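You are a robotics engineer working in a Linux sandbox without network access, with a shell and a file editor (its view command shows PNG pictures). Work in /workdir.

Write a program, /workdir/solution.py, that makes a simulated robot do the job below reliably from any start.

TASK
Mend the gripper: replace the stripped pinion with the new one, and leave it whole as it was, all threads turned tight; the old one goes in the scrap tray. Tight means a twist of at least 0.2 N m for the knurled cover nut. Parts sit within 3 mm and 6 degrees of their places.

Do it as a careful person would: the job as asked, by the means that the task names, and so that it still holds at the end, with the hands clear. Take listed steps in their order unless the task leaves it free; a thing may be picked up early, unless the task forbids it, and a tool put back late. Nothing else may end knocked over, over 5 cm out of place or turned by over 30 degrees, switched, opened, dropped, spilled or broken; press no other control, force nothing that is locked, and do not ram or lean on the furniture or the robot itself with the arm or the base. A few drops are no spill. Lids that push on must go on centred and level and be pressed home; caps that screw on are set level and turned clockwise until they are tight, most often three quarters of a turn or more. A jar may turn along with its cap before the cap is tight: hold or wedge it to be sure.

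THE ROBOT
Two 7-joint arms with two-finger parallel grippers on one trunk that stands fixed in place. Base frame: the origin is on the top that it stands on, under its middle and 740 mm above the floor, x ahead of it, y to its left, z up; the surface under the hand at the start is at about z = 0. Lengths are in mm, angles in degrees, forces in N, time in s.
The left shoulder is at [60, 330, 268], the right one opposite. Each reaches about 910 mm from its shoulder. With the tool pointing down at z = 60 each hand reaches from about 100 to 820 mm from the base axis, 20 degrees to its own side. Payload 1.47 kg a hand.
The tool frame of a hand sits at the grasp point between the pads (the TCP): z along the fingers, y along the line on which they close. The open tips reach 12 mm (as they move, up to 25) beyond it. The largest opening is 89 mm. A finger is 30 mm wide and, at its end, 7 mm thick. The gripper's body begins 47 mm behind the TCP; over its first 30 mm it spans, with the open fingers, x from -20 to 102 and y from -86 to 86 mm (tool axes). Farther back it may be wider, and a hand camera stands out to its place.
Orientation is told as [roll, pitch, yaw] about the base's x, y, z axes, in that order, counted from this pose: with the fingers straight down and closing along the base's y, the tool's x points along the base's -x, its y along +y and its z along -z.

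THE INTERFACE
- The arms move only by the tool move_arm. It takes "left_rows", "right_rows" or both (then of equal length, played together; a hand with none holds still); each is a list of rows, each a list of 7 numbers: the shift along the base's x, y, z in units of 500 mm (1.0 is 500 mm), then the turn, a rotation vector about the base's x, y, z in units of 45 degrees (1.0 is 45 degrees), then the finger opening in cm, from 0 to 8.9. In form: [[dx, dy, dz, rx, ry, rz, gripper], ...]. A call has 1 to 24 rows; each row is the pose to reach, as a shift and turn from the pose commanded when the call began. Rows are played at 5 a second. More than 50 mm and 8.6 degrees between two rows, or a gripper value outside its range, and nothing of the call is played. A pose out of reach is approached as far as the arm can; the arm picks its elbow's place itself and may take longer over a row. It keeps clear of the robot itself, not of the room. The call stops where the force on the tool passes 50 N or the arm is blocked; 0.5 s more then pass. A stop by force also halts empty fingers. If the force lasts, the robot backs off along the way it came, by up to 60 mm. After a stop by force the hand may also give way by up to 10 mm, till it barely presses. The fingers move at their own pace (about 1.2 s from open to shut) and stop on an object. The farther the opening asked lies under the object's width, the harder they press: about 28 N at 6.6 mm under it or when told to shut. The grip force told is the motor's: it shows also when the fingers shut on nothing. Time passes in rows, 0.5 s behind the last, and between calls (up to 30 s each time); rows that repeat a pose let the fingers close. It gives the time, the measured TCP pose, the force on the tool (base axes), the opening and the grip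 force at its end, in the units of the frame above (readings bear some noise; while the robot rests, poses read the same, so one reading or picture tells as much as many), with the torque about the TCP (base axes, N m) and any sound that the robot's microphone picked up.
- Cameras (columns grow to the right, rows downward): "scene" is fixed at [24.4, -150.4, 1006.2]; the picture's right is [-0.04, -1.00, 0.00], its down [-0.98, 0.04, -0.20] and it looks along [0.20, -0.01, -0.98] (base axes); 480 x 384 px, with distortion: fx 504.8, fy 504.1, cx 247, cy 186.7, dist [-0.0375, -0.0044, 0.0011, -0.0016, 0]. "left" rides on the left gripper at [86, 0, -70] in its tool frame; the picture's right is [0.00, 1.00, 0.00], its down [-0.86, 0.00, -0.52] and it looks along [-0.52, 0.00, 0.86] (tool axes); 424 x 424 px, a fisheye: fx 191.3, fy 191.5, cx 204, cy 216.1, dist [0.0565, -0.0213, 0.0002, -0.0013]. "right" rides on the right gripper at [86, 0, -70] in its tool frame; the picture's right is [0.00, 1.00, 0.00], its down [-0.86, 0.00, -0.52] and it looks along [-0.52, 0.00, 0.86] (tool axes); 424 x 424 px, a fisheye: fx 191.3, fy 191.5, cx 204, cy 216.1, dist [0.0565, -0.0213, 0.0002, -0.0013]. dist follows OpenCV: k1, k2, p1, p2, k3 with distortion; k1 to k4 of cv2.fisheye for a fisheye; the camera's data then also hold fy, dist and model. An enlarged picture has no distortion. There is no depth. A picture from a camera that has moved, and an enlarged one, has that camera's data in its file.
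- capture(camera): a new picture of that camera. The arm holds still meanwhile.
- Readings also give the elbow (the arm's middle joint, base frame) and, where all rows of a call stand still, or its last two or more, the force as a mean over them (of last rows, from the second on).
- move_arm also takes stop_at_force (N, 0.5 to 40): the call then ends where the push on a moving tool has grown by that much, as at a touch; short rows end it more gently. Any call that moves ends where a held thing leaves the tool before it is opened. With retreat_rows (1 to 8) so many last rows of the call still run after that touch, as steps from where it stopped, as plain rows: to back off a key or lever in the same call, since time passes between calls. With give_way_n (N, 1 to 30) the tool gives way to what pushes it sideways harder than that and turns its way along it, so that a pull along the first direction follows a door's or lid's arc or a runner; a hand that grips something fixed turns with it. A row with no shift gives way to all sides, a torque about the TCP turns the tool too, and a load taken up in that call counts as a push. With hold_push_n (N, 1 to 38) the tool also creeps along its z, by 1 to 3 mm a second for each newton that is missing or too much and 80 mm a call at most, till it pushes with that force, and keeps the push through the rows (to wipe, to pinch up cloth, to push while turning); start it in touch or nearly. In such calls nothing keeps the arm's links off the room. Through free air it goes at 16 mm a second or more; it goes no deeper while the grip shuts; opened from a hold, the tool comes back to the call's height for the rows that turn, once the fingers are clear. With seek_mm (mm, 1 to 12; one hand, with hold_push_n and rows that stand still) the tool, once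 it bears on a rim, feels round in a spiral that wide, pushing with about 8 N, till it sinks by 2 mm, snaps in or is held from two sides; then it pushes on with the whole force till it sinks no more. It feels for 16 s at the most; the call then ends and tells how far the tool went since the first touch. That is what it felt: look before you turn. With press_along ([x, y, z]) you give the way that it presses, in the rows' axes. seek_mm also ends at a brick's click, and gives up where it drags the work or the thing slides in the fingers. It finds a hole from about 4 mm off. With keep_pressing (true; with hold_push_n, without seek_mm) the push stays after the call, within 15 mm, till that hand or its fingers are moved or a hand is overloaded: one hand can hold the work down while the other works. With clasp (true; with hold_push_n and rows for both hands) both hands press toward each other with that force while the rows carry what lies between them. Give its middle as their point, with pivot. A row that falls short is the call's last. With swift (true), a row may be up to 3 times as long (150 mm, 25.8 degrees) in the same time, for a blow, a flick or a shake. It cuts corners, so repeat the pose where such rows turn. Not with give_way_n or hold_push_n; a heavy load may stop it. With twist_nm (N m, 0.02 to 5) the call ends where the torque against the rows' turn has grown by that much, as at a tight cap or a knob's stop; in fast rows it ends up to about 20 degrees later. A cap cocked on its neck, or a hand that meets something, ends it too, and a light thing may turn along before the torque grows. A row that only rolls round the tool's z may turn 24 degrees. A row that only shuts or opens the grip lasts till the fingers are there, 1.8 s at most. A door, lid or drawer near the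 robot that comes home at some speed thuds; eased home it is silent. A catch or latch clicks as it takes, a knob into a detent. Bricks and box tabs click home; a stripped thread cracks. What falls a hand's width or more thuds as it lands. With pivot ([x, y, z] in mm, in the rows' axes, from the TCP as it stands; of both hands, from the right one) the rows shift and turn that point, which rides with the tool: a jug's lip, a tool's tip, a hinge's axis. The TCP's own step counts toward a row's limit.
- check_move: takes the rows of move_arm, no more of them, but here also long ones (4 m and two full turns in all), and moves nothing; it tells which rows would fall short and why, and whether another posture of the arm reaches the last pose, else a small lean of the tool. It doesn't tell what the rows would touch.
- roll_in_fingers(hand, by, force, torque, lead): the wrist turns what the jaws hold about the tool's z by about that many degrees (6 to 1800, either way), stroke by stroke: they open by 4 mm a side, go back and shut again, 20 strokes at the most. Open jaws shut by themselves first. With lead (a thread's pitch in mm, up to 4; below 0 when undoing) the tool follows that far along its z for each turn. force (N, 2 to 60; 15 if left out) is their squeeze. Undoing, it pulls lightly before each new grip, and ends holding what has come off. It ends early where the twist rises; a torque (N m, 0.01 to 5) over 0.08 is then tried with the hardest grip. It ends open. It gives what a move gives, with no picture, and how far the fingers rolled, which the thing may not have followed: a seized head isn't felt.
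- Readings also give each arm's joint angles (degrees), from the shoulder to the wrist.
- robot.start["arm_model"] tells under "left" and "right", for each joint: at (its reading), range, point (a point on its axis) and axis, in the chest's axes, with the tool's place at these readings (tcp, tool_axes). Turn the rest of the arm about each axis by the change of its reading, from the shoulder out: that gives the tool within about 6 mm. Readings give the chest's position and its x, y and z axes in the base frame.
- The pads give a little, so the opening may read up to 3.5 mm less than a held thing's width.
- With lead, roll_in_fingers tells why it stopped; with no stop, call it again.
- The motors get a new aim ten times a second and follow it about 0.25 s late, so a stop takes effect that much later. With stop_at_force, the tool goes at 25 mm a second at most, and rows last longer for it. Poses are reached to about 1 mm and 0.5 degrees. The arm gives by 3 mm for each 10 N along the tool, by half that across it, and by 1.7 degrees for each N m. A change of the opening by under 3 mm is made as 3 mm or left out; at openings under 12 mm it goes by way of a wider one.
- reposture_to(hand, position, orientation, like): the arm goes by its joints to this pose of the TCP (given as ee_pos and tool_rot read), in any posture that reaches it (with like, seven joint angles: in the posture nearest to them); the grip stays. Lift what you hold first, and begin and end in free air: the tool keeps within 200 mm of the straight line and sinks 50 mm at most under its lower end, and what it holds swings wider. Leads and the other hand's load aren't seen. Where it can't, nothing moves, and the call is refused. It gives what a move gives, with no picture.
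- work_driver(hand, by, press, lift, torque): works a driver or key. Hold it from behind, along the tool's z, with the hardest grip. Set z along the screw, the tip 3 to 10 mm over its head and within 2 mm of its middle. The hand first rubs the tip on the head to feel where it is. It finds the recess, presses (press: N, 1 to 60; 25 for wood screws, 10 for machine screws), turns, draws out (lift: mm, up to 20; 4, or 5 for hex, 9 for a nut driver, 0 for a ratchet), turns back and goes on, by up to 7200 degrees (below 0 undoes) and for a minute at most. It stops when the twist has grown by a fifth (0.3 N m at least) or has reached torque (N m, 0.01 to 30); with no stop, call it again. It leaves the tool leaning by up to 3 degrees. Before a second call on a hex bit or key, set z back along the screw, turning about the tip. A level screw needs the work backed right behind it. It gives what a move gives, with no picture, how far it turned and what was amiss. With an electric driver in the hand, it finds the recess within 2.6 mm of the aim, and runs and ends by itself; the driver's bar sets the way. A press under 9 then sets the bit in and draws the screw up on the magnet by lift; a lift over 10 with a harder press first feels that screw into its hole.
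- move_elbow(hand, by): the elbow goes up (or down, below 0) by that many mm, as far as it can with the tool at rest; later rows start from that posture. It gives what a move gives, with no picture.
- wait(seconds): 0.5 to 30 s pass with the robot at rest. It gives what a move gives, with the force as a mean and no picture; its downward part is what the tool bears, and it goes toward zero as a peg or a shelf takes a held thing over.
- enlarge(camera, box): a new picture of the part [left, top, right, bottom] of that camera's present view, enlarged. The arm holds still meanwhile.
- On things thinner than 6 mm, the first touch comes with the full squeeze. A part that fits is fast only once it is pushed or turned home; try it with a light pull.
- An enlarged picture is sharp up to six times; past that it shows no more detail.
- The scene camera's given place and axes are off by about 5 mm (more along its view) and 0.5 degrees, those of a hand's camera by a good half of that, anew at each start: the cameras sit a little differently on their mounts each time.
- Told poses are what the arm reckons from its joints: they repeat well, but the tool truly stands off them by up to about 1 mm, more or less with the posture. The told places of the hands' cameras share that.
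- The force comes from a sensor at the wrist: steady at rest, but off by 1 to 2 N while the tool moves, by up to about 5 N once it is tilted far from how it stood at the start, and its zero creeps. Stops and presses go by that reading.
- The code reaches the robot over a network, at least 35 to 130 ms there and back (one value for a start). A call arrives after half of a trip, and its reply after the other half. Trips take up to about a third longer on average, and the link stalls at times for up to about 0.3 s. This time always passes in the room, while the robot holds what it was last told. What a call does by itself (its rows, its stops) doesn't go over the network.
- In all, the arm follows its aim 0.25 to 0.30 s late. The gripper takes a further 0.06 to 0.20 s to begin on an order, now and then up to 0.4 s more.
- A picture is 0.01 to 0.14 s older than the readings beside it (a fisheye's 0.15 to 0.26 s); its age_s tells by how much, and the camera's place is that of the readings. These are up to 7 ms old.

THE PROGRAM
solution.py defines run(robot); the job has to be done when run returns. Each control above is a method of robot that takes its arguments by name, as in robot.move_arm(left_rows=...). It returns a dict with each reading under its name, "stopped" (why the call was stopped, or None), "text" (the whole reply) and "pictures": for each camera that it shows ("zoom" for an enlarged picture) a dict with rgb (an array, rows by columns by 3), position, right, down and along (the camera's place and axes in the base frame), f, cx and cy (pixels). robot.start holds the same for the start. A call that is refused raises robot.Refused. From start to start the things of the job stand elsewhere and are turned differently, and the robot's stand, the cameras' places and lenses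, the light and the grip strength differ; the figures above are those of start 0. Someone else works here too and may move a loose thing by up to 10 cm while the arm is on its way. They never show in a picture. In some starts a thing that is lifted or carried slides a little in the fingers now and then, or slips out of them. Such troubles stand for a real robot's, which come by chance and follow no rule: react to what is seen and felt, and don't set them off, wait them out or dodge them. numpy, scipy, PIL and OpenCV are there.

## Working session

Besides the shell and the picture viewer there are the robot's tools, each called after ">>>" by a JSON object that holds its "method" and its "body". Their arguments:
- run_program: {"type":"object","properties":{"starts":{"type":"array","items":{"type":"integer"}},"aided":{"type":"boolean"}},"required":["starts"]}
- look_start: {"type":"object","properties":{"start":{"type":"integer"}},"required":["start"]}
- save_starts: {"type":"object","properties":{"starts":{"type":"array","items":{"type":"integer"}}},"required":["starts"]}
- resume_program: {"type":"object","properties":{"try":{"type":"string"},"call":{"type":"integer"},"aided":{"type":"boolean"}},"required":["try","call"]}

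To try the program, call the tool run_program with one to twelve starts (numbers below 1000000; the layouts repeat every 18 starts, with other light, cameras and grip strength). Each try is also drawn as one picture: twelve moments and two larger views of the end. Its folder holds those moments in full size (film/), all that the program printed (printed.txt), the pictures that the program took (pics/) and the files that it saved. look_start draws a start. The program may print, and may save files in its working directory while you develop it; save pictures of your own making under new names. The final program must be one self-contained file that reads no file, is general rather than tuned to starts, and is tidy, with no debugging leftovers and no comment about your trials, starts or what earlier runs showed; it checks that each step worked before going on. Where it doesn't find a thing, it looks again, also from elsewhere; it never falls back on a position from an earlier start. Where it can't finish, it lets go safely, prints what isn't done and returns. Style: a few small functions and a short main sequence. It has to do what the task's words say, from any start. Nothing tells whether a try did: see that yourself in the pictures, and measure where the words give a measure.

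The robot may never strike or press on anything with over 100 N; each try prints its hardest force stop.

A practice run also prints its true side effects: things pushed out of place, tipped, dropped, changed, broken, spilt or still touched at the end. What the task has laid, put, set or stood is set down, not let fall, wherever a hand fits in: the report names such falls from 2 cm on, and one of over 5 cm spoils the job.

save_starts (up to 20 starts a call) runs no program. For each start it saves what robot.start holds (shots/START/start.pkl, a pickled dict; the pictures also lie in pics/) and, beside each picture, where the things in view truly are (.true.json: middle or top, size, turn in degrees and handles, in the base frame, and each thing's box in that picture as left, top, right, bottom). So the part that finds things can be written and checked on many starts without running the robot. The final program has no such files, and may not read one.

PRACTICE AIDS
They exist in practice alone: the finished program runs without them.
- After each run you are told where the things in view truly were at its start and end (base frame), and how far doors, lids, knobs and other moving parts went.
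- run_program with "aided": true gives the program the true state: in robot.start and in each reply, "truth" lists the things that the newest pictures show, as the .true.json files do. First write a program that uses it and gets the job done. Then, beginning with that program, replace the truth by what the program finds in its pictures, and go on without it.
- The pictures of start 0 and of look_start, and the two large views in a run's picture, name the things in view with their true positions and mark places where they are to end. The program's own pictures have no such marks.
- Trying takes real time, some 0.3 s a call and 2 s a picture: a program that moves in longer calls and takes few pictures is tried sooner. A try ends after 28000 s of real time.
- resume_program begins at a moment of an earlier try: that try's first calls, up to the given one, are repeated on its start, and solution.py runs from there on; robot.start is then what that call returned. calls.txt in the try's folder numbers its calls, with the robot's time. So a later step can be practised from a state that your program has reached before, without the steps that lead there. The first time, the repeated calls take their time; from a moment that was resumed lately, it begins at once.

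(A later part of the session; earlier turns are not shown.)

```bash
cd /workdir/dev; wc -l src/*; cat build.py; cat src/a_head.py
```

```text
  251 src/a_head.py
  279 src/b_see.py
  406 src/c_hand.py
  567 src/d_job.py
  154 src/z_dev.py
 1657 total
import sys, glob
final = 'final' in sys.argv
opt = dict(a.split('=') for a in sys.argv[1:] if '=' in a)
text = ''.join(open(f).read() for f in sorted(glob.glob('/workdir/dev/src/[a-y]_*.py')))
if final:
    text = ''.join(l for l in text.splitlines(True) if not l.rstrip().endswith('#DEV')).rstrip() + '\n'
else:
    text += open('/workdir/dev/src/z_dev.py').read().replace('__DROP__', opt.get('drop', '0')).replace('__MINUTES__', opt.get('minutes', '28')).replace('__SEED__', opt.get('seed', '0')).replace('__TORTURE__', opt.get('torture', '0'))
compile(text, 'solution.py', 'exec')
open('/workdir/solution.py', 'w').write(text); print(len(text.splitlines()), 'lines')
"""Mend the rack gripper: nuts off, cover off, change the pinion, cover on, nuts tight.

Lengths are in mm, angles in degrees, forces in N and twists in N m. The gripper that is being
mended is called the gearbox here, to tell it from the robot's own hands. A part's place is the
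middle of its top face; its yaw is that of a hand that grips it, the fingers closing along its y.
"""
from contextlib import suppress
from dataclasses import dataclass, replace
from functools import cached_property
from itertools import chain, combinations, islice, product

import cv2
import numpy as np
from scipy.ndimage import gaussian_filter1d, maximum_filter1d
from scipy.optimize import differential_evolution, least_squares
from scipy.spatial.transform import Rotation

UP = np.array([0.0, 0.0, 1.0])
FLAT = np.array([1.0, 1.0, 0.0])


class Trouble(Exception):
    """A step did not work out."""


class NoWay(Trouble):
    """The hand cannot get there."""


class Slipped(Trouble):
    """The part is no longer in the fingers."""


# ---------------------------------------------------------------- geometry

def wrap(angle, period=360.0):
    return (angle + period / 2) % period - period / 2


def heading(vector):
    return np.degrees(np.arctan2(vector[1], vector[0]))


def turned(yaw):
    return Rotation.from_euler('z', yaw, degrees=True)


def pitched(lean):
    return Rotation.from_euler('y', lean, degrees=True)


def span(a, b):
    """Distance between two places, seen from above."""
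    return np.linalg.norm((np.asarray(a, float) - b)[..., :2], axis=-1)


def at_height(place, z):
    return place * FLAT + z * UP


def grid(centre, half, cell):
    """A level square of points round the centre."""
    line = np.arange(-round(half / cell), round(half / cell) + 1) * cell
    x, y = np.meshgrid(line, line, indexing='ij')
    return centre + np.stack([x, y, 0 * x], axis=-1)


@dataclass
class Pose:
    place: np.ndarray
    turn: Rotation

    @property
    def yaw(self):
        return heading(self.turn.apply([1, 0, 0]))

    @property
    def tilt(self):
        return np.degrees(np.arccos(np.clip(self.turn.apply(UP)[2], -1, 1)))

    def inverse(self):
        return Pose(-self.turn.inv().apply(self.place), self.turn.inv())

    def __call__(self, points):
        return np.asarray(points, float) @ self.turn.as_matrix().T + self.place

    def __mul__(self, other):
        return Pose(self(other.place), self.turn * other.turn)


def level(place, yaw=0.0):
    return Pose(np.array(place, float), turned(yaw))


def any_yaw(place, step=15, first=0):
    return [level(place, first + yaw) for yaw in np.arange(0, 360, step)]


def leaning(lean):
    return Pose(np.zeros(3), pitched(lean))


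@dataclass(eq=False)
class Box:
    """A box or, if it is square, the cylinder in it."""
    pose: Pose
    half: tuple

    @property
    def round(self):
        return self.half[0] == self.half[1]

    def distance(self, points):
        local = abs(self.pose.inverse()(points))
        if self.round:
            local[..., 0], local[..., 1] = span(local, 0), 0
        return np.linalg.norm(np.maximum(local - self.half, 0), axis=-1)

    def rise_over(self, points, margin):
        """How far points have to rise to be clear above the box."""
        up = self.pose.turn.inv().apply(UP) + 1e-9
        middle, half = -self.pose.inverse()(points) / up, np.add(self.half, margin) / abs(up)
        enter, leave = (middle - half).max(axis=-1), (middle + half).min(axis=-1)
        return np.where(enter < leave, leave, 0)

    def points(self):
        """A lattice that fills the box, finer in a small one."""
        cell = 7 if max(self.half) < 30 else max(16, min(self.half) / 1.8)
        lines = [np.linspace(-h, h, 2 + int(2 * h / cell)) for h in self.half]
        return self.pose(np.stack(np.meshgrid(*lines), axis=-1).reshape(-1, 3))

    def corners(self):
        rim = ring(1, count=16)[:, 0] if self.round else np.array(list(product((-1, 1), (-1, 1), [0])))
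        return self.pose(np.concatenate([rim - UP, rim + UP]) * self.half)


def boxes_at(pose, solids):
    return [Box(pose * level(middle), half) for middle, half in solids]


# ---------------------------------------------------------------- the parts

def ring(radius, z=0.0, y=0.0, count=32):
    """Edge points of a circle. Like every outline: rows of a point and the direction across the edge."""
    out = turned(np.arange(count) * 360 / count).apply([1, 0, 0])
    return np.stack([out * radius + [0, y, z], out], axis=1)


def edge(start, end, count):
    points = np.linspace(start, end, 2 * count + 1)[1::2]
    across = np.cross(np.subtract(end, start), UP) / span(end, start)
    return np.stack([points, np.tile(across, (count, 1))], axis=1)


def repeated(outline, count):
    return np.concatenate([outline @ turned(k * 360 / count).as_matrix().T for k in range(count)])


@dataclass(eq=False)
class Kind:
    name: str
    tint: tuple          # lowest and highest log(red / green) and log(green / blue), the table's being zero
    outline: np.ndarray
    shaded: np.ndarray   # its outline in the shade of the fingers
    solids: list         # middles and half sizes of the boxes that hold it, from its foot up
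    grip: float          # height of the TCP over its top
    period: float        # it looks the same after this turn
    entry: float         # how far it slides onto its shaft or studs

    @property
    def bulk(self):
        """Its widest solid."""
        return max(self.solids, key=lambda solid: solid[1])

    @property
    def half(self):
        return self.bulk[1]

    @property
    def height(self):
        return self.solids[0][1][2] - self.solids[0][0][2]

    @cached_property
    def pieces(self):
        """The corners of each of its solids."""
        return [box.corners() for box in boxes_at(level(np.zeros(3)), self.solids)]

    def lowest(self, pose):
        return min(pose(corners)[:, 2].min() for corners in self.pieces)


@dataclass(eq=False)
class Part:
    kind: Kind
    seat: Pose           # where it rests on the gearbox
    pose: Pose           # where it was last seen; None if it has not been
    makeshift: tuple = None   # the solid by which it is gripped after a fall, in place of its top one

    @property
    def handle(self):
        return self.makeshift or self.kind.solids[-1]

    @property
    def width(self):
        return 2 * self.handle[1][0]


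STUD_OFFSET = 47         # the two studs, from the gearbox's middle along its y
COVER_TOP = 101          # top of the cover's boss and of the tight nuts; the gearbox's pose is counted here
PINION_TOP = 96
RACK_HEIGHT = 10
THREAD_TURNS = 6
THREAD_PITCH = 1.0
TIGHT = 0.22             # the twist that a nut has to withstand
TOO_TIGHT = 0.4
GEARBOX_SOLIDS = [((0, 0, -97), (63, 53, 4)), ((0, 0, -70), (43, 33, 23)),               # base plate and motor
                  ((0, 0, -33.5), (93, 33, 13.5)), ((0, 0, -30.5), (12, 58, 10.5)),      # housing and lugs
                  *(((x, 0, 9.5), (11, 15, 29.5)) for x in (-61, 61)),                   # jaws
                  *(((0, y, -13), (4, 4, 7)) for y in (-STUD_OFFSET, 0, STUD_OFFSET))]   # studs and shaft

NUT_EDGES = np.concatenate([ring(3.3, count=24), ring(12.75, count=48)])
COVER_EDGES = np.concatenate([
    ring(8.6), ring(12.3),
    repeated(np.concatenate([ring(3.6, -15, STUD_OFFSET, 12), edge((24, -58, -15), (24, 58, -15), 16),
                             edge((-24, 58, -15), (24, 58, -15), 8)]), 2)])
TEETH = repeated(np.concatenate([edge((15.5, 1.55, -16), (18, 0.6, -16), 2), edge((15.5, -1.55, -16), (18, -0.6, -16), 2),
                                 edge((13.4, 2.2, -16), (13.2, 3.1, -16), 1)]), 16)

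NUT = Kind('nut', ((0.03, 0.35), (0.42, 2.0)), NUT_EDGES, np.concatenate([ring(3.3, count=24), ring(12.6, count=48)]),
           [((0, 0, -12.5), (8, 8, 2.5)), ((0, 0, -5), (13, 13, 5))], 14.5, 1, 3)
FLIPPED_NUT = replace(NUT, outline=np.concatenate([ring(3.3, count=24), ring(8), ring(12.75, -5, count=48)]))
COVER = Kind('cover', ((-2.0, -1.5), (-0.3, -0.2)), COVER_EDGES, COVER_EDGES,
             [((0, 0, -17.5), (24, 58, 2.5)), ((0, 0, -7.5), (13, 13, 7.5))], 12, 180, 15)
NEW_PINION = Kind('new pinion', ((-0.02, 0.022), (0.07, 0.12)),
                  np.concatenate([ring(4.2, -0.2), ring(8.05, -0.8), TEETH]), np.concatenate([ring(4.65), ring(7.25), TEETH]),
                  [((0, 0, -21), (18, 18, 5)), ((0, 0, -8), (8, 8, 8))], 11.5, 22.5, 19)
OLD_PINION = replace(NEW_PINION, name='stripped pinion', tint=((0.08, 0.2), (0.35, 0.6)))
CLOSED = replace(COVER, name='closed gearbox', outline=np.concatenate([
    COVER_EDGES[abs(COVER_EDGES[:, 0, 1]) < 32], repeated(NUT_EDGES + [[0, STUD_OFFSET, 0], [0, 0, 0]], 2)]))
GOOD_FIT = 0.42

TRAY_TINT = ((0.35, -0.15), (2.0, 0.25))
TRAY_HALF = (50, 65, 14)
TRAY_WALLS = [*(((x, 0, 0), (2, 65, 14)) for x in (-48, 48)), *(((0, y, 0), (50, 2, 14)) for y in (-63, 63))]
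TRAY_FLOOR = 4
PAPER_TINT = ((-0.02, 0.04), (0.1, 0.16))
LEAFLET_HALF = (30, 210, 149)    # with the prop behind its sheet
LEAFLET_LEAN = 27
LEAFLET_DEPTH = 90               # how far its prop reaches back from its middle
```

```bash
cd /workdir/dev; cat src/b_see.py
```

```text
# ---------------------------------------------------------------- pictures

def camera_axes(pic):
    return np.column_stack([pic['right'], pic['down'], pic['along']])


def remounted(pic, mount):
    """The picture with its camera shifted and turned by the six numbers of mount, in its own axes."""
    axes = camera_axes(pic)
    right, down, along = (axes @ Rotation.from_rotvec(mount[3:], degrees=True).as_matrix()).T
    return dict(pic, position=pic['position'] + axes @ mount[:3], right=right, down=down, along=along)


def project(pic, points):
    """Column and row at which the picture shows points of the base frame."""
    x, y, z = np.moveaxis((points - pic['position']) @ camera_axes(pic), -1, 0)
    k = pic.get('dist')
    if pic.get('model') == 'fisheye':
        radius = np.hypot(x, y) + 1e-9
        angle = np.arctan2(radius, z)
        scale = angle * np.polyval([*k[::-1], 1], angle ** 2) / radius
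        x, y = x * scale, y * scale
    else:
        x, y = x / np.maximum(z, 1), y / np.maximum(z, 1)
        if k is not None:
            r2 = np.minimum(x * x + y * y, 1)
            scale = np.polyval([k[4], k[1], k[0], 1], r2)
            x, y = (x * scale + 2 * k[2] * x * y + k[3] * (r2 + 2 * x * x),
                    y * scale + 2 * k[3] * x * y + k[2] * (r2 + 2 * y * y))
    return np.stack([pic['cx'] + pic['f'] * x, pic['cy'] + pic.get('fy', pic['f']) * y], axis=-1)


def sample(image, pixels):
    """The image's values at a two-dimensional array of pixels; NaN outside it."""
    return cv2.remap(image, pixels.astype(np.float32), None, cv2.INTER_LINEAR, borderValue=(np.nan,) * 4)


def log_colour(pic, blur):
    return np.log(cv2.GaussianBlur(pic['rgb'].astype(np.float32), (0, 0), blur) + 10)


def pixels_per_mm(pic, place):
    return pic['f'] / np.linalg.norm(place - pic['position'])


def commonest(tints):
    warmth = np.nan_to_num(tints.sum(axis=1), nan=9)
    counts, edges = np.histogram(warmth, 160, (-0.4, 0.4))
    near = abs(warmth - edges[gaussian_filter1d(counts, 2).argmax()]) < 0.02
    return np.median(tints[near], axis=0) if near.any() else np.zeros(2)


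class TopView:
    """A picture laid on a level plane, its colours counted from the table's as this view or another shows it."""

    def __init__(self, pic, centre, half=500, cell=2.0, table=None):
        self.points, self.cell, self.eye = grid(centre, half, cell), cell, pic['position']
        colour = sample(log_colour(pic, 0.7), project(pic, self.points))
        sight = self.points - self.eye
        colour[sight @ pic['along'] < 0.45 * np.linalg.norm(sight, axis=-1)] = np.nan
        tint = colour[..., :2] - colour[..., 1:]
        self.table = commonest(tint.reshape(-1, 2)) if table is None else table
        self.tint = tint - self.table

    def cells(self, points):
        """Column and row at which the view shows points off its plane."""
        sight, corner = points - self.eye, self.points[0, 0]
        return (self.eye + sight * (corner - self.eye)[2] / sight[..., 2:] - corner)[..., 1::-1] / self.cell

    def silhouette(self, pieces):
        """The mask of convex pieces, each given by its corners."""
        canvas = np.zeros(self.points.shape[:2], np.uint8)
        for corners in pieces:
            cv2.fillConvexPoly(canvas, cv2.convexHull((16 * self.cells(corners)).astype(np.int32)), 1, shift=4)
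        return canvas

    def in_sight(self, boxes, down_to):
        """The cells that the picture shows, with none of the boxes on the line of sight down to that height."""
        sight = self.points[::3, ::3] - self.eye
        ends = self.eye + sight * (down_to - self.eye[2]) / sight[..., 2:]
        cells = in_sight(self.eye, ends.reshape(-1, 3), boxes).reshape(sight.shape[:2])
        return cv2.resize(cells.astype(np.uint8), self.points.shape[:2]) & np.isfinite(self.tint[..., 0])

    def mask(self, tint):
        return ((self.tint > tint[0]) & (self.tint < tint[1])).all(axis=-1)

    def hulls(self, tint, thinnest=8):
        """The convex outlines of the patches of that tint, the largest first."""
        size = round(thinnest / self.cell) | 1
        brush = cv2.getStructuringElement(cv2.MORPH_ELLIPSE, (size, size))
        mask = cv2.morphologyEx(self.mask(tint).astype(np.uint8), cv2.MORPH_OPEN, brush)
        contours = cv2.findContours(mask, cv2.RETR_EXTERNAL, cv2.CHAIN_APPROX_SIMPLE)[0]
        hulls = [cv2.convexHull(contour)[:, 0] for contour in sorted(contours, key=cv2.contourArea, reverse=True)]
        return [self.points[hull[:, 1], hull[:, 0], :2].astype(np.float32) for hull in hulls]

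    def patches(self, tint, half, least, most):
        """Poses, with y along the long side, of the patches of that tint whose size is within these factors."""
        found = []
        for hull in self.hulls(tint):
            middle, sides, angle = cv2.minAreaRect(hull)
            factors = np.sort(sides) / 2 / half[:2]
            if least < factors.min() and factors.max() < most:
                found.append(level([*middle, self.points[0, 0, 2]], angle + 90 * (sides[0] > sides[1])))
        return found


def spot_gearbox(pic, centre):
    """Rough pose of the closed gearbox: two nuts at their distance with the cover between them."""
    view = TopView(pic, at_height(centre, COVER_TOP))
    covered = view.points[view.mask(COVER.tint)]
    nuts = [pose.place for pose in view.patches(NUT.tint, NUT.half, 0.5, 1.6)]
    for a, b in combinations(nuts, 2):
        middle = (a + b) / 2
        if abs(span(a, b) - 2 * STUD_OFFSET) < 10 and (span(covered, middle) < 25).sum() * view.cell ** 2 > 700:
            return level(middle, heading(b - a) + 90)
    return None


def spot_tray(pic, centre):
    view = TopView(pic, at_height(centre, 2 * TRAY_HALF[2] - 4))
    for pose in view.patches(TRAY_TINT, TRAY_HALF, 0.85, 1.25):
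        return Box(level(at_height(pose.place, TRAY_HALF[2]), pose.yaw), TRAY_HALF)
    return None


def spot_leaflet(pic, centre):
    """The standing leaflet, from the straight edge of its sheet that rests on the table and faces the camera."""
    feet = []
    for hull in TopView(pic, at_height(centre, 0), half=600).hulls(PAPER_TINT)[:1]:
        for gaze in any_yaw(at_height(pic['position'], 0), 1):
            back, along, _ = gaze.inverse()(np.pad(hull, ((0, 0), (0, 1)))).T
            ends = along[back < back.min() + 12]
            if back.min() > 50 and abs(np.ptp(ends) - 2 * LEAFLET_HALF[1]) < 50:
                feet.append((back.min() + np.ptp(ends), gaze * level([back.min() + 3, (ends.min() + ends.max()) / 2, 0])))
    if not feet:
        return None
    foot = max(feet, key=lambda foot: foot[0])[1]
    return Box(foot * leaning(LEAFLET_LEAN) * level([LEAFLET_HALF[0], 0, LEAFLET_HALF[2]]), LEAFLET_HALF)


def image_normals(pic, outline, pose):
    """Unit vectors across the outline's edges as they lie in the picture."""
    points, across = outline[:, 0], outline[:, 1]
    along = project(pic, pose(points + 0.1 * np.cross(across, UP))) - project(pic, pose(points))
    return along[:, ::-1] * [1, -1] / np.linalg.norm(along, axis=1, keepdims=True)


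def best_match(pic, outline, poses, shifts, blur):
    """Of all poses and shifts, the one at which the outline lies best on edges, and how well (up to 1)."""
    pixels = max(0.8, blur * pixels_per_mm(pic, poses[0].place))
    down, right = np.gradient(log_colour(pic, pixels) * pixels, axis=(0, 1))
    best = (-1.0, poses[0])
    for pose in poses:
        at = project(pic, pose(outline[:, 0]) + shifts[:, None])
        gx, gy = sample(right, at), sample(down, at)
        nx, ny = image_normals(pic, outline, pose).T[..., None]
        across, along = np.linalg.norm(gx * nx + gy * ny, axis=-1), np.linalg.norm(gy * nx - gx * ny, axis=-1)
        scores = np.nan_to_num((across - along) / (across + along + 0.03)).mean(axis=1)
        if scores.max() > best[0]:
            best = (scores.max(), Pose(pose.place + shifts[scores.argmax()], pose.turn))
    return best[1], best[0]


def edge_pixels(pic, outline, pose, band):
    """For each point of the outline, the pixel of the sharpest edge within the band and its weight."""
    offsets = np.linspace(-band - 0.3, band + 0.3, 41)
    at = project(pic, pose(outline[:, None, 0] + outline[:, None, 1] * offsets[:, None]))
    profiles = gaussian_filter1d(sample(log_colour(pic, 1.0), at), 1.5, axis=1, order=1)
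    contrast = np.nan_to_num(np.linalg.norm(profiles, axis=-1)) / (offsets[1] - offsets[0])
    peak = (contrast * (abs(offsets) <= band)).argmax(axis=1)
    rows = np.arange(len(outline))
    strength = contrast[rows, peak]
    crest = (strength >= contrast[rows, peak - 1]) & (strength >= contrast[rows, peak + 1])
    return at[rows, peak], crest * strength / (strength + 0.1)


def misses(pic, outline, pose, edges):
    """How far, in mm, each point of the outline lies from its edge in the picture."""
    pixels, weights = edges
    error = (project(pic, pose(outline[:, 0])) - pixels) * image_normals(pic, outline, pose)
    return error.sum(axis=1) * weights / pixels_per_mm(pic, pose.place)


def fit_outline(pic, outline, pose, doubt):
    """The pose near the given one that fits the edges; doubt is how far its x, y, z and yaw may be off."""
    def moved(change):
        return Pose(pose.place + change[:3], turned(change[3]) * pose.turn)

    def residuals(change, edges):
        return np.append(np.arcsinh(misses(pic, outline, moved(change), edges) / 0.08), change / doubt)

    change = np.zeros(4)
    for band in (1.2, 0.7, 0.45):
        change = least_squares(residuals, change, args=(edge_pixels(pic, outline, moved(change), band),)).x
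    return moved(change)


def in_sight(eye, points, boxes):
    """Which of the points no box hides from a camera at that place."""
    probes = points + (eye - points) * np.linspace(0, 0.9, 60)[:, None, None]
    return np.all([box.distance(probes).min(axis=0) > 0 for box in boxes], axis=0) & np.ones(len(points), bool)


def measure(pic, kind, guess, reach, depth=0.0, swing=0.0, hiders=()):
    """A part's pose and how well it fits, sought within reach (level), depth (in height) and swing (in yaw)."""
    core = Box(guess * level(kind.solids[-1][0]), 0.9 * np.array(kind.solids[-1][1]))
    outline = kind.outline[in_sight(pic['position'], guess(kind.outline[:, 0]), [core, *hiders])]
    sight = guess.place - pic['position']
    step = max(0.6, reach / 12)
    heights = np.linspace(-depth, depth, 1 + 2 * int(np.ceil(depth / 2)))
    shifts = (grid(np.zeros(3), reach, step).reshape(-1, 1, 3) + heights[:, None] * sight / sight[2]).reshape(-1, 3)
    yaws = np.linspace(-swing, swing, 1 + 2 * int(np.ceil(swing * kind.half[1] / 50)))
    pose, _ = best_match(pic, outline, [guess * level(np.zeros(3), yaw) for yaw in yaws], shifts, step / 2)
    pose = fit_outline(pic, outline, pose, np.array([3, 3, 3 if depth else 0.001, 3 if swing else 0.001]))
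    pose, score = best_match(pic, outline, [pose], np.zeros((1, 3)), 0.25)
    dev_fit(pic, kind, guess, pose, score, outline, dict(reach=reach, depth=depth, swing=swing, hiders=hiders))  #DEV
    return pose, score


def densest(views, masks, size, places):
    """Of the places, the one at which the views' masks show most of a thing of that size; None if they show little."""
    places = np.resize(places, (len(places) // 100 + 1, 100, 3))
    votes = np.nan_to_num([sample(cv2.GaussianBlur(mask.astype(np.float32), (0, 0), size / 4 / view.cell), view.cells(places))
                           for view, mask in zip(views, masks)]).reshape(len(views), -1)
    best = np.sqrt(votes).sum(axis=0).argmax()
    dev_log('DENSEST', places.reshape(-1, 3)[best], votes[:, best])  #DEV
    return places.reshape(-1, 3)[best] if np.sort(votes[:, best])[-2] > 0.25 else None


def lying_pose(views, masks, hiders, kind, centre, floor):
    """The pose, any way up and near the centre, in which a part best covers the views' masks; None if it covers little."""
    def pose(numbers):
        turn = Rotation.from_euler('ZYZ', numbers[3:], degrees=True)
        free = Pose(centre + numbers[:3] - turn.apply(kind.bulk[0]), turn)
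        return level(max(floor - kind.lowest(free), 0) * UP) * free

    def overlaps(pose):
        """For each view, how many cells of the part lie on the mask and how many are in sight beside it."""
        corners = [pose(piece) for piece in kind.pieces]
        return np.array([[cv2.countNonZero(silhouette & cells) for cells in pair]
                         for silhouette, pair in zip((view.silhouette(corners) for view in views), zip(masks, blanks))]).T

    def misfit(numbers):
        guess = pose(numbers)
        hits, misses = overlaps(guess)
        oddness = min(kind.lowest(guess) - floor, 5) + min(guess.tilt, 100) / 40
        return (0.45 * misses - 0.55 * hits).mean() * views[0].cell ** 2 + 0.1 * kind.half[1] * oddness

    blanks = [(view.in_sight(hiders, centre[2]) & (mask == 0)).astype(np.uint8) for view, mask in zip(views, masks)]
    shifts = [(-0.9 * kind.half[1], 0.9 * kind.half[1])] * 3
    fits = [differential_evolution(misfit, [*shifts, (-200, 200), tilts, (-100, 100)], maxiter=80, popsize=10, tol=0.002,
                                   polish=False, seed=1) for tilts in ((-10, 45), (45, 135), (135, 190))]
    best = pose(min(fits, key=lambda fit: fit.fun).x)
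    hits, misses = overlaps(best)
    dev_lying(views, masks, kind, best, hits / (hits + misses + 1), centre, floor, hiders, [fit.fun for fit in fits])  #DEV
    return best if (hits > 1.5 * misses + 500).sum() > 1 else None


def calibrate(pics, rough):
    """The hand camera's true mounting and the gearbox's pose, from views of it at several yaws."""
    fits = [measure(pic, CLOSED, rough, reach=10, depth=6, swing=2) for pic in pics]
    views = [(pic, edge_pixels(pic, CLOSED.outline, pose, 0.5))
             for pic, (pose, score) in zip(pics, fits) if score > GOOD_FIT]
    if len(views) < 3:
        raise Trouble('the gearbox does not show clearly from close by')

    def gearbox(numbers):
        return level(rough.place + [*numbers[6:8], 0], rough.yaw + numbers[8])

    def residuals(numbers, scale):
        errors = [misses(remounted(pic, numbers[:6]), CLOSED.outline, gearbox(numbers), edges) for pic, edges in views]
        return np.append(np.arcsinh(np.concatenate(errors) / scale), numbers[:6] / [2, 2, 2, 0.2, 0.2, 0.2])

    numbers = np.zeros(9)
    for scale in (2.0, 0.25):
        numbers = least_squares(residuals, numbers, args=(scale,)).x
    return numbers[:6], gearbox(numbers)
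```

```bash
cd /workdir/dev; cat src/c_hand.py
```

```text
# ---------------------------------------------------------------- the robot

MAST_SOLIDS = [((0, 0, 0), (52, 52, 75)), ((25, 0, 95), (53, 27, 22)), ((-20, 0, 0), (45, 45, 1000))]
ARM_BASE_HALF = (64, 64, 345)
CAMERA_PLACE = (-86, 0, 70)
WRIST = 155              # the wrist turns this far to either side
REACH = (175, 690)       # from the shoulder, with the fingers down
SHOULDER_HEIGHT = 268
WRIST_PLACE = (76, 247)  # the wrist's middle, off the tool's axis and along it
ARM_LENGTH = 640         # from the shoulder to there, with the elbow not quite straight
STRETCH = 380            # nearer than this to the shoulder, the elbow swings out backward
LOW = 40                 # parts are carried this high over the table
CRUISE = 200             # the hand passes over the gearbox at this height
HIGH = 330               # and over everything at this one
LEANS = range(-60, 61, 10)   # the hand can lean this far, its camera down or up
IN_REACH, NO_POSTURE = 'every row is in reach', 'no clear posture'    # verdicts of check_move
TRIES = 5
STROKES = 16             # of the wrist on one nut, at the most
FIRST_TURN = 35          # after this turn a nut has taken its thread


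class Hand:
    """One arm. A stop is its x, y, z, its yaw, counted as the wrist winds, and its lean about the closing line."""

    def __init__(self, robot, side):
        self.robot, self.side, self.sign = robot, side, 1 if side == 'left' else -1
        self.shoulder = FLAT * np.add(robot.start['arm_model'][side]['point'][0], robot.start['chest position'])
        self.mount = np.zeros(6)     # correction of its camera's place
        self.slack = 13              # room left beside a part that it reaches for
        self.load = None             # the part in the fingers
        self.hold = None             # that part's pose in the hand
        self.read(robot.start)
        self.opening = min(self.width, 89)
        self.first_pose = self.pose

    def read(self, reply):
        angles = reply[self.side + '_tool_rot']
        self.pose = Pose(np.array(reply[self.side + '_ee_pos']), Rotation.from_euler('xyz', angles, degrees=True))
        self.joints = reply[self.side + '_joint angles']
        self.stop = self.stop_at(self.pose, self.sign * self.joints[6])
        self.width = reply[self.side + '_width']
        self.twist = reply[self.side + '_wrist_torque'][2]
        if self.load and self.width < self.load.width / 2:
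            part, self.load = self.load, None
            below = level(at_height(self.pose.place, part.kind.height), (self.pose * self.hold).yaw)
            part.pose = part.seat if span(self.pose.place, part.seat.place) < 15 else below
            dev_log('SLIPPED', part.kind.name, self.stop)  #DEV
            raise Slipped(f'the {part.kind.name} slipped out of the fingers')
        return reply

    def easy_yaw(self, place):
        """The yaw at which the wrist is in the middle of its range."""
        return heading(place[:3] - self.shoulder) + 180

    def winding(self, stop):
        return stop[3] - self.easy_yaw(stop)

    def stop_at(self, pose, winding=0.0):
        near = self.easy_yaw(pose.place) + winding
        lean = -np.degrees(np.arcsin(pose.turn.apply([1, 0, 0])[2]))
        return np.array([*pose.place, near + wrap(pose.yaw - near), lean * (abs(lean) > 4.5)])

    def stop_for(self, pose):
        """The stop, wound like the present one, at which the held part has that pose."""
        return self.stop_at(pose * self.hold.inverse(), self.winding(self.stop))

    def reaches(self, places, margin=0):
        distance = span(places, self.shoulder)
        return (distance > REACH[0] + margin) & (distance < REACH[1] - margin)

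    def is_long_enough(self, path):
        shoulders = np.array([pose_at(stop).inverse()(at_height(self.shoulder, SHOULDER_HEIGHT)) for stop in path])
        return (np.hypot(span(shoulders, 0) - WRIST_PLACE[0], shoulders[:, 2] - WRIST_PLACE[1]) < ARM_LENGTH).all()

    def solids(self):
        """Fingers, their links, the camera, its counterpart, the gripper's body and the wrist."""
        pad = (self.width if self.load else self.opening) / 2
        return [((0, pad + 6.5, 0), (15, 6.5, 25)), ((0, -pad - 6.5, 0), (15, 6.5, 25)),
                ((0, 0, 51), (20, pad + 42, 26)), ((-62, 0, 80), (45, 30, 33)), ((45, 0, 132), (20, 25, 26)),
                ((0, 0, 140), (40, 66, 63)), ((0, 0, 255), (110, 110, 50))]

    def body_points(self, with_load=True):
        boxes = boxes_at(level(np.zeros(3)), self.solids())
        if self.load and with_load:
            boxes += boxes_at(self.hold, self.load.kind.solids)
        return np.concatenate([box.points() for box in boxes])

    def rows(self, path):
        """The rows for a path. One with little turn also takes any stray tilt out of the hand."""
        changes = np.asarray(path) - self.stop
        start = self.pose if abs(changes[:, 3]).max() < 20 else pose_at(self.stop)
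        rows = []
        for stop, change in zip(path, changes):
            turn = (pose_at(stop).turn * start.turn.inv()).as_rotvec(degrees=True) + 1e-9
            turn += 360 * round((change[3] - turn[2]) / 360) * np.sign(turn[2]) * turn / np.linalg.norm(turn)
            rows.append([*change[:3] / 500, *turn / 45, self.opening / 10])
        return {self.side + '_rows': np.array(rows).tolist()}

    def check(self, path):
        return self.robot.check_move(**self.rows(path))['text']

    def can_follow(self, path):
        return IN_REACH in self.check(path)

    def play(self, path, **guards):
        """Plays one call; true if one of the guards ended it."""
        reply = self.read(self.robot.move_arm(**self.rows(path), **guards))
        if reply['stopped']:
            self.rest()
        if 'out of reach' in reply['text'] or (reply['stopped'] and not guards):
            raise Trouble(f"the {self.side} arm was held up: {reply['stopped'] or 'out of reach'}")
        return bool(reply['stopped'])

    def follow(self, *stops, step=45.0, **guards):
        path = spaced([self.stop, *stops], step, 7.5)
        return any(self.play(path[k:k + 24], **guards) for k in range(0, len(path), 24))

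    def pursue(self, stops):
        """Follows a long way as far as the arm proves able to; true if that is to its end."""
        while stops:
            path = spaced([self.stop, *stops], 28 if self.load else 45, 7.5)
            if not self.can_follow(path[:24]):
                return False
            self.play(path[:24])
            self.straighten()
            stops = path[24:]
        return True

    def rise(self, height, **options):
        return self.follow(raised(self.stop, height), **options)

    def is_held_back(self):
        """Pulls upward lightly; true if what the hand grips does not come along."""
        start = self.stop[2]
        return self.rise(9, step=1.2, stop_at_force=8) or self.stop[2] < start + 4

    def roll(self, angle, pace=23.5, **guards):
        """Turns on the spot, counter-clockwise from above, by pace degrees a row."""
        return self.play(spaced([self.stop, rolled(self.stop, angle)], 1, pace), **guards)

    def roll_room(self, direction):
        """How far the hand can turn on the spot in that direction."""
        most = WRIST - direction * self.winding(self.stop)
        for angle in np.arange(min(most, 2 * WRIST), 0, -15):
            if self.can_follow(spaced([self.stop, rolled(self.stop, direction * (angle + 4))], 1, 23.5)):
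                return angle
        return 0.0

    def reposture(self, stop, like):
        self.read(self.robot.reposture_to(hand=self.side, position=stop[:3].tolist(), orientation=[0, 0, wrap(stop[3])],
                                          like=[float(angle) for angle in like]))

    def straighten(self):
        """In free air, turns a shoulder that has drifted back in line with the hand, which keeps its place."""
        if abs(self.joints[2]) > 15 and self.stop[2] > CRUISE - 5 and not self.stop[4]:
            aside = heading(self.stop[:3] - self.shoulder)
            with suppress(self.robot.Refused):
                self.reposture(self.stop, [-self.sign * aside, self.joints[1], 0, self.joints[3], 0, self.joints[5],
                                           self.sign * self.winding(self.stop)])

    def stand(self, count=1, **options):
        self.read(self.robot.move_arm(**{self.side + '_rows': [[0, 0, 0, 0, 0, 0, self.opening / 10]] * count}, **options))

    def seek(self):
        """Presses the held part on lightly and feels round until it sinks."""
        self.stand(2, hold_push_n=5, seek_mm=4)
        self.rest()

    def fingers(self, opening):
        if abs(opening - self.opening) > 1:
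            self.opening = opening
            self.stand()

    def open_for(self, part):
        self.fingers(part.width + 2 * self.slack)

    def shut_on(self, part):
        """Shuts the fingers as hard as they go; true if they stop at the part's width, or on a fallen part at all."""
        self.fingers(0)
        return abs(self.width - part.width) < 4 or bool(part.makeshift and self.width > part.width / 2)

    def release(self):
        part, self.load = self.load, None
        self.open_for(part)
        pose = self.pose * self.hold
        part.pose, part.makeshift = level(pose(part.kind.bulk[0]) - part.kind.bulk[0], pose.yaw), None
        return part

    def rest(self):
        self.read(self.robot.wait(seconds=0.5))

    def look(self, place=None, radius=0):
        """A picture of the whole view or, enlarged, of the surroundings of a place."""
        self.rest()
        if place is None:
            return remounted(self.robot.capture(camera=self.side)['pictures'][self.side], self.mount)
        lens, place = self.robot.start['pictures'][self.side], (self.first_pose * self.pose.inverse())(place)
        half = np.clip(radius * pixels_per_mm(lens, place), 36, 115)
        middle = np.clip(project(lens, place), half, len(lens['rgb']) - 1 - half)
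        box = [int(value) for value in (*middle - half, *middle + half)]
        return remounted(self.robot.enlarge(camera=self.side, box=box)['pictures']['zoom'], self.mount)


def pose_at(stop):
    return Pose(stop[:3], turned(stop[3]) * pitched(stop[4]))


def raised(stop, height):
    return stop + [0, 0, height, 0, 0]


def backed(stop, distance):
    return moved_to(stop, pose_at(stop)(distance * UP))


def rolled(stop, angle):
    return stop + [0, 0, 0, angle, 0]


def moved_to(stop, place):
    return np.append(place, stop[3:])


def with_height(stop, z):
    return raised(stop, z - stop[2])


def spaced(stops, step, turn):
    """The path through the stops, the first left out, in steps no longer than step and turn."""
    path = []
    for a, b in zip(stops, stops[1:]):
        count = max(np.linalg.norm(b[:3] - a[:3]) / step, np.linalg.norm((b - a)[3:] * [1, 1.5]) / turn)
        path.extend(np.linspace(a, b, 1 + int(np.ceil(count - 1e-6)))[1:])
    return path or [stops[-1]]


class Bench:
    """What is known of the things on the table."""

    def __init__(self, robot):
        self.robot = robot
        self.hands = [Hand(robot, 'left'), Hand(robot, 'right')]
        self.worker, self.helper = self.hands
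        self.posts = boxes_at(level(np.zeros(3)), MAST_SOLIDS + [(hand.shoulder, ARM_BASE_HALF) for hand in self.hands])
        self.gearbox = self.tray = self.leaflet = None
        self.parts = []
        self.bad_grips = []

    def list_parts(self):
        tight = [self.gearbox * level([0, y, 0]) for y in (STUD_OFFSET, -STUD_OFFSET)]
        shaft = self.gearbox * level((PINION_TOP - COVER_TOP) * UP)
        self.nuts = [Part(NUT, pose * level(THREAD_TURNS * THREAD_PITCH * UP), pose) for pose in tight]
        self.cover = Part(COVER, self.gearbox, self.gearbox)
        self.old, self.new = Part(OLD_PINION, shaft, shaft), Part(NEW_PINION, shaft, None)
        self.parts = [*self.nuts, self.cover, self.old, self.new]

    def backdrop(self):
        """All that lies behind the leaflet, where a wall may be."""
        depth = self.gearbox.inverse()(self.leaflet.pose.place)[1]
        return Box(self.gearbox * level([0, depth + np.sign(depth) * (LEAFLET_DEPTH + 500), 0]), (2000, 500, 2000))

    def obstacles(self, *but):
        boxes = boxes_at(self.tray.pose, TRAY_WALLS) if self.tray and self.tray not in but else []
        if self.leaflet:
            boxes += [self.leaflet, self.backdrop()]
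        if self.gearbox:
            boxes += boxes_at(self.gearbox, GEARBOX_SOLIDS)
        for part in self.parts:
            if part.pose and part not in but and all(hand.load is not part for hand in self.hands):
                boxes += boxes_at(part.pose, part.kind.solids)
        return boxes

    def in_tray(self, place, margin=0):
        return bool(self.tray) and (abs(self.tray.pose.inverse()(place)[:2]) < np.array(TRAY_HALF[:2]) - margin).all()

    def floor(self, place):
        return TRAY_FLOOR * self.in_tray(place)

    def standing(self, kind, place, yaw):
        """The pose of a part that stands on the table or in the tray."""
        return level(at_height(place, self.floor(place) + kind.height), yaw)

    def gaps(self, hand, path, but=None, with_load=True):
        """For each obstacle and each post of the robot, how near the hand and its load come to it on that path."""
        body = hand.body_points(with_load)
        points = np.array([pose_at(stop)(body) for stop in path])
        gripper = points[:, body[:, 2] < 204]
        return np.array([box.distance(points).min() for box in self.obstacles(but)] +
                        [box.distance(gripper).min() for box in self.posts])

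    def room(self, places):
        """How far places on the table are from everything."""
        return np.min([box.distance(at_height(places, 10)) for box in [*self.obstacles(), *self.posts, self.tray]], axis=0)

    def hiders(self, part):
        return self.obstacles(part, self.tray) + self.posts

    def sightings(self, pic, part, least=0.4):
        """Where on the table the picture shows something like the part, or that share of it, the likeliest first."""
        kind = part.kind
        view = TopView(pic, at_height(self.gearbox.place, kind.height + kind.bulk[0][2]))
        hiders = self.hiders(part)
        found = [self.standing(kind, pose.place, pose.yaw) for pose in view.patches(kind.tint, kind.half, least, 1.8)
                 if in_sight(pic['position'], pose.place[None], hiders)[0] and any(hand.reaches(pose.place) for hand in self.hands)]
        return sorted(found, key=lambda pose: span(pose.place, (part.pose or self.gearbox).place))

    def notice(self, pic):
        """Follows the tray and the loose parts if the picture shows that they have been moved."""
        self.tray = spot_tray(pic, self.gearbox.place) or self.tray
        for part in self.parts:
            if part.pose is None or (part.pose.place[2] < 50 and all(hand.load is not part for hand in self.hands)):
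                for pose in self.sightings(pic, part, 0.85 if part.pose else 0.4)[:1]:
                    if part.pose is None or 20 < span(pose.place, part.pose.place) < 130:
                        dev_log('NOTICED', part.kind.name, part.pose and part.pose.place, pose.place)  #DEV
                        part.pose = pose


def route_to(hand, goal, height, turning, via=()):
    """The way to over a stop, round the shoulder and no lower than height. Turning is the share of its turn at each place."""
    corners = np.array([hand.stop[:3], *via, goal[:3]]) - hand.shoulder
    knots = np.cumsum([0, *span(corners[1:], corners[:-1]) + 1])
    way = np.linspace(0, knots[-1], len(turning))
    bearings = np.interp(way, knots, [wrap(heading(corner)) for corner in corners])
    places = hand.shoulder + turned(bearings).apply([1, 0, 0]) * np.interp(way, knots, span(corners, 0))[:, None]
    windings = np.interp(turning, [0, 1], [hand.winding(hand.stop), hand.winding(goal)])
    leans = np.interp(turning, [0, 1], [hand.stop[4], goal[4]])
    places[:, 2] = np.linspace(hand.stop[2], goal[2], len(turning)).clip(height)
    return np.column_stack([places, bearings + 180 + windings, leans])


def lowered(bench, hand, ways):
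    """The ways as low as they are clear, so that a part that slips has not far to fall."""
    ground, body = grid(at_height(hand.pose.place, 0), 700, 6), hand.body_points()
    skyline = np.max([box.rise_over(ground, 13) for box in bench.obstacles()], axis=0).clip(LOW).astype(np.float32)
    for way in ways:
        way = way * [1, 1, 0, 1, 1]
        points = np.array([pose_at(stop)(body) for stop in way])
        rises = np.nan_to_num(sample(skyline, (points - ground[0, 0])[..., 1::-1] / 6), nan=LOW) - points[..., 2]
        yield np.array([raised(stop, rise) for stop, rise in zip(way, maximum_filter1d(rises.max(axis=1), 3))])


def routes(bench, hand, goal):
    """Ways to over a stop, the hand turning all along, at the beginning or at the end; with a load, the low ones first."""
    def low():
        vias = [[pose([125, 0, 0])] for pose in any_yaw(bench.gearbox.place, 30, bench.gearbox.yaw)]
        ways = lowered(bench, hand, [route_to(hand, goal, 0, turning, via) for via in [[], *vias] for turning in turnings])
        ways = [way for way in ways if way[:, 2].max() < HIGH and hand.reaches(way[1:-1, :3], -30).all()]
        yield from sorted(ways, key=lambda way: way[1:, 2] ** 2 @ (span(way[1:], way[:-1]) + 1))

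    def high(*heights):
        heights = sorted({max(height, min(hand.stop[2], goal[2])) for height in heights})
        return (route_to(hand, goal, height, turning) for height in heights for turning in turnings)

    share = np.linspace(0, 1, 22)
    turnings = (share, np.clip(4 * share, 0, 1), np.clip(4 * share - 3, 0, 1))
    if not bench.leaflet:
        return high(HIGH)
    return chain(low(), high(CRUISE, HIGH)) if hand.load else chain(high(min(goal[2], CRUISE), CRUISE, HIGH), low())


def travel(bench, hand, goals, hover=0.0, but=None):
    """Brings the hand to hover over the first of the goals that it can get down to, and returns that goal."""
    def is_free(goal):
        path = spaced([raised(backed(goal, hover), 60), backed(goal, hover), goal], 15, 1)
        return hand.is_long_enough([backed(goal, hover), goal]) and bench.gaps(hand, path, but).min() > 0.5

    def is_clear(route):
        least = np.minimum(bench.gaps(hand, route[:1]), bench.gaps(hand, route[-1:], with_load=False) + 1)
        return hand.is_long_enough(route[1:]) and (bench.gaps(hand, spaced(route, 30, 15)) > np.clip(least - 2, 0.5, 8)).all()

    hand.straighten()
    for goal in islice(filter(is_free, goals), 20):
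        near = backed(goal, hover)
        for route in islice(filter(is_clear, routes(bench, hand, near)), 3):
            verdict = hand.check([*route, near, goal])
            if NO_POSTURE in verdict:
                break
            if IN_REACH in verdict and hand.pursue(list(route)) and hand.pursue([near]):
                return goal
    raise NoWay(f'the {hand.side} hand finds no way there')


def ranked(bench, hand, poses, but=None):
    """The stops for these poses of the hand: those with much room and little turning first."""
    def merit(stop):
        room = np.minimum(bench.gaps(hand, [stop, raised(stop, 30)], but), 20).sum()
        return room - 0.5 * span(stop[:3], middle) - 0.01 * abs(stop[3] - hand.stop[3]) - 0.015 * abs(hand.winding(stop))

    middle = np.mean([pose.place for pose in poses], axis=0)
    stops = [hand.stop_at(pose) for pose in poses]
    return sorted((stop for stop in stops if abs(hand.winding(stop)) < WRIST), key=merit, reverse=True)


def withdraw(bench, hand):
    """Takes the hand up and away from the gearbox, to its own side."""
    bearing = heading(bench.gearbox.place - hand.shoulder)
    places = [hand.shoulder + turned(bearing + hand.sign * aside).apply([STRETCH, 0, HIGH + 70]) for aside in (70, 55, 40, 25, 10)]
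    travel(bench, hand, chain.from_iterable(ranked(bench, hand, any_yaw(place, 45)) for place in places))


def park(bench, hand):
    """Puts an arm out to its side, with its shoulder turned away from the work."""
    y = hand.sign * max(430.0, hand.sign * bench.gearbox.place[1] + 300)
    hand.reposture(np.array([340, y, 500, -90 * hand.sign]), like=[70, -42, -62, 97, -38, 115, 100])
```

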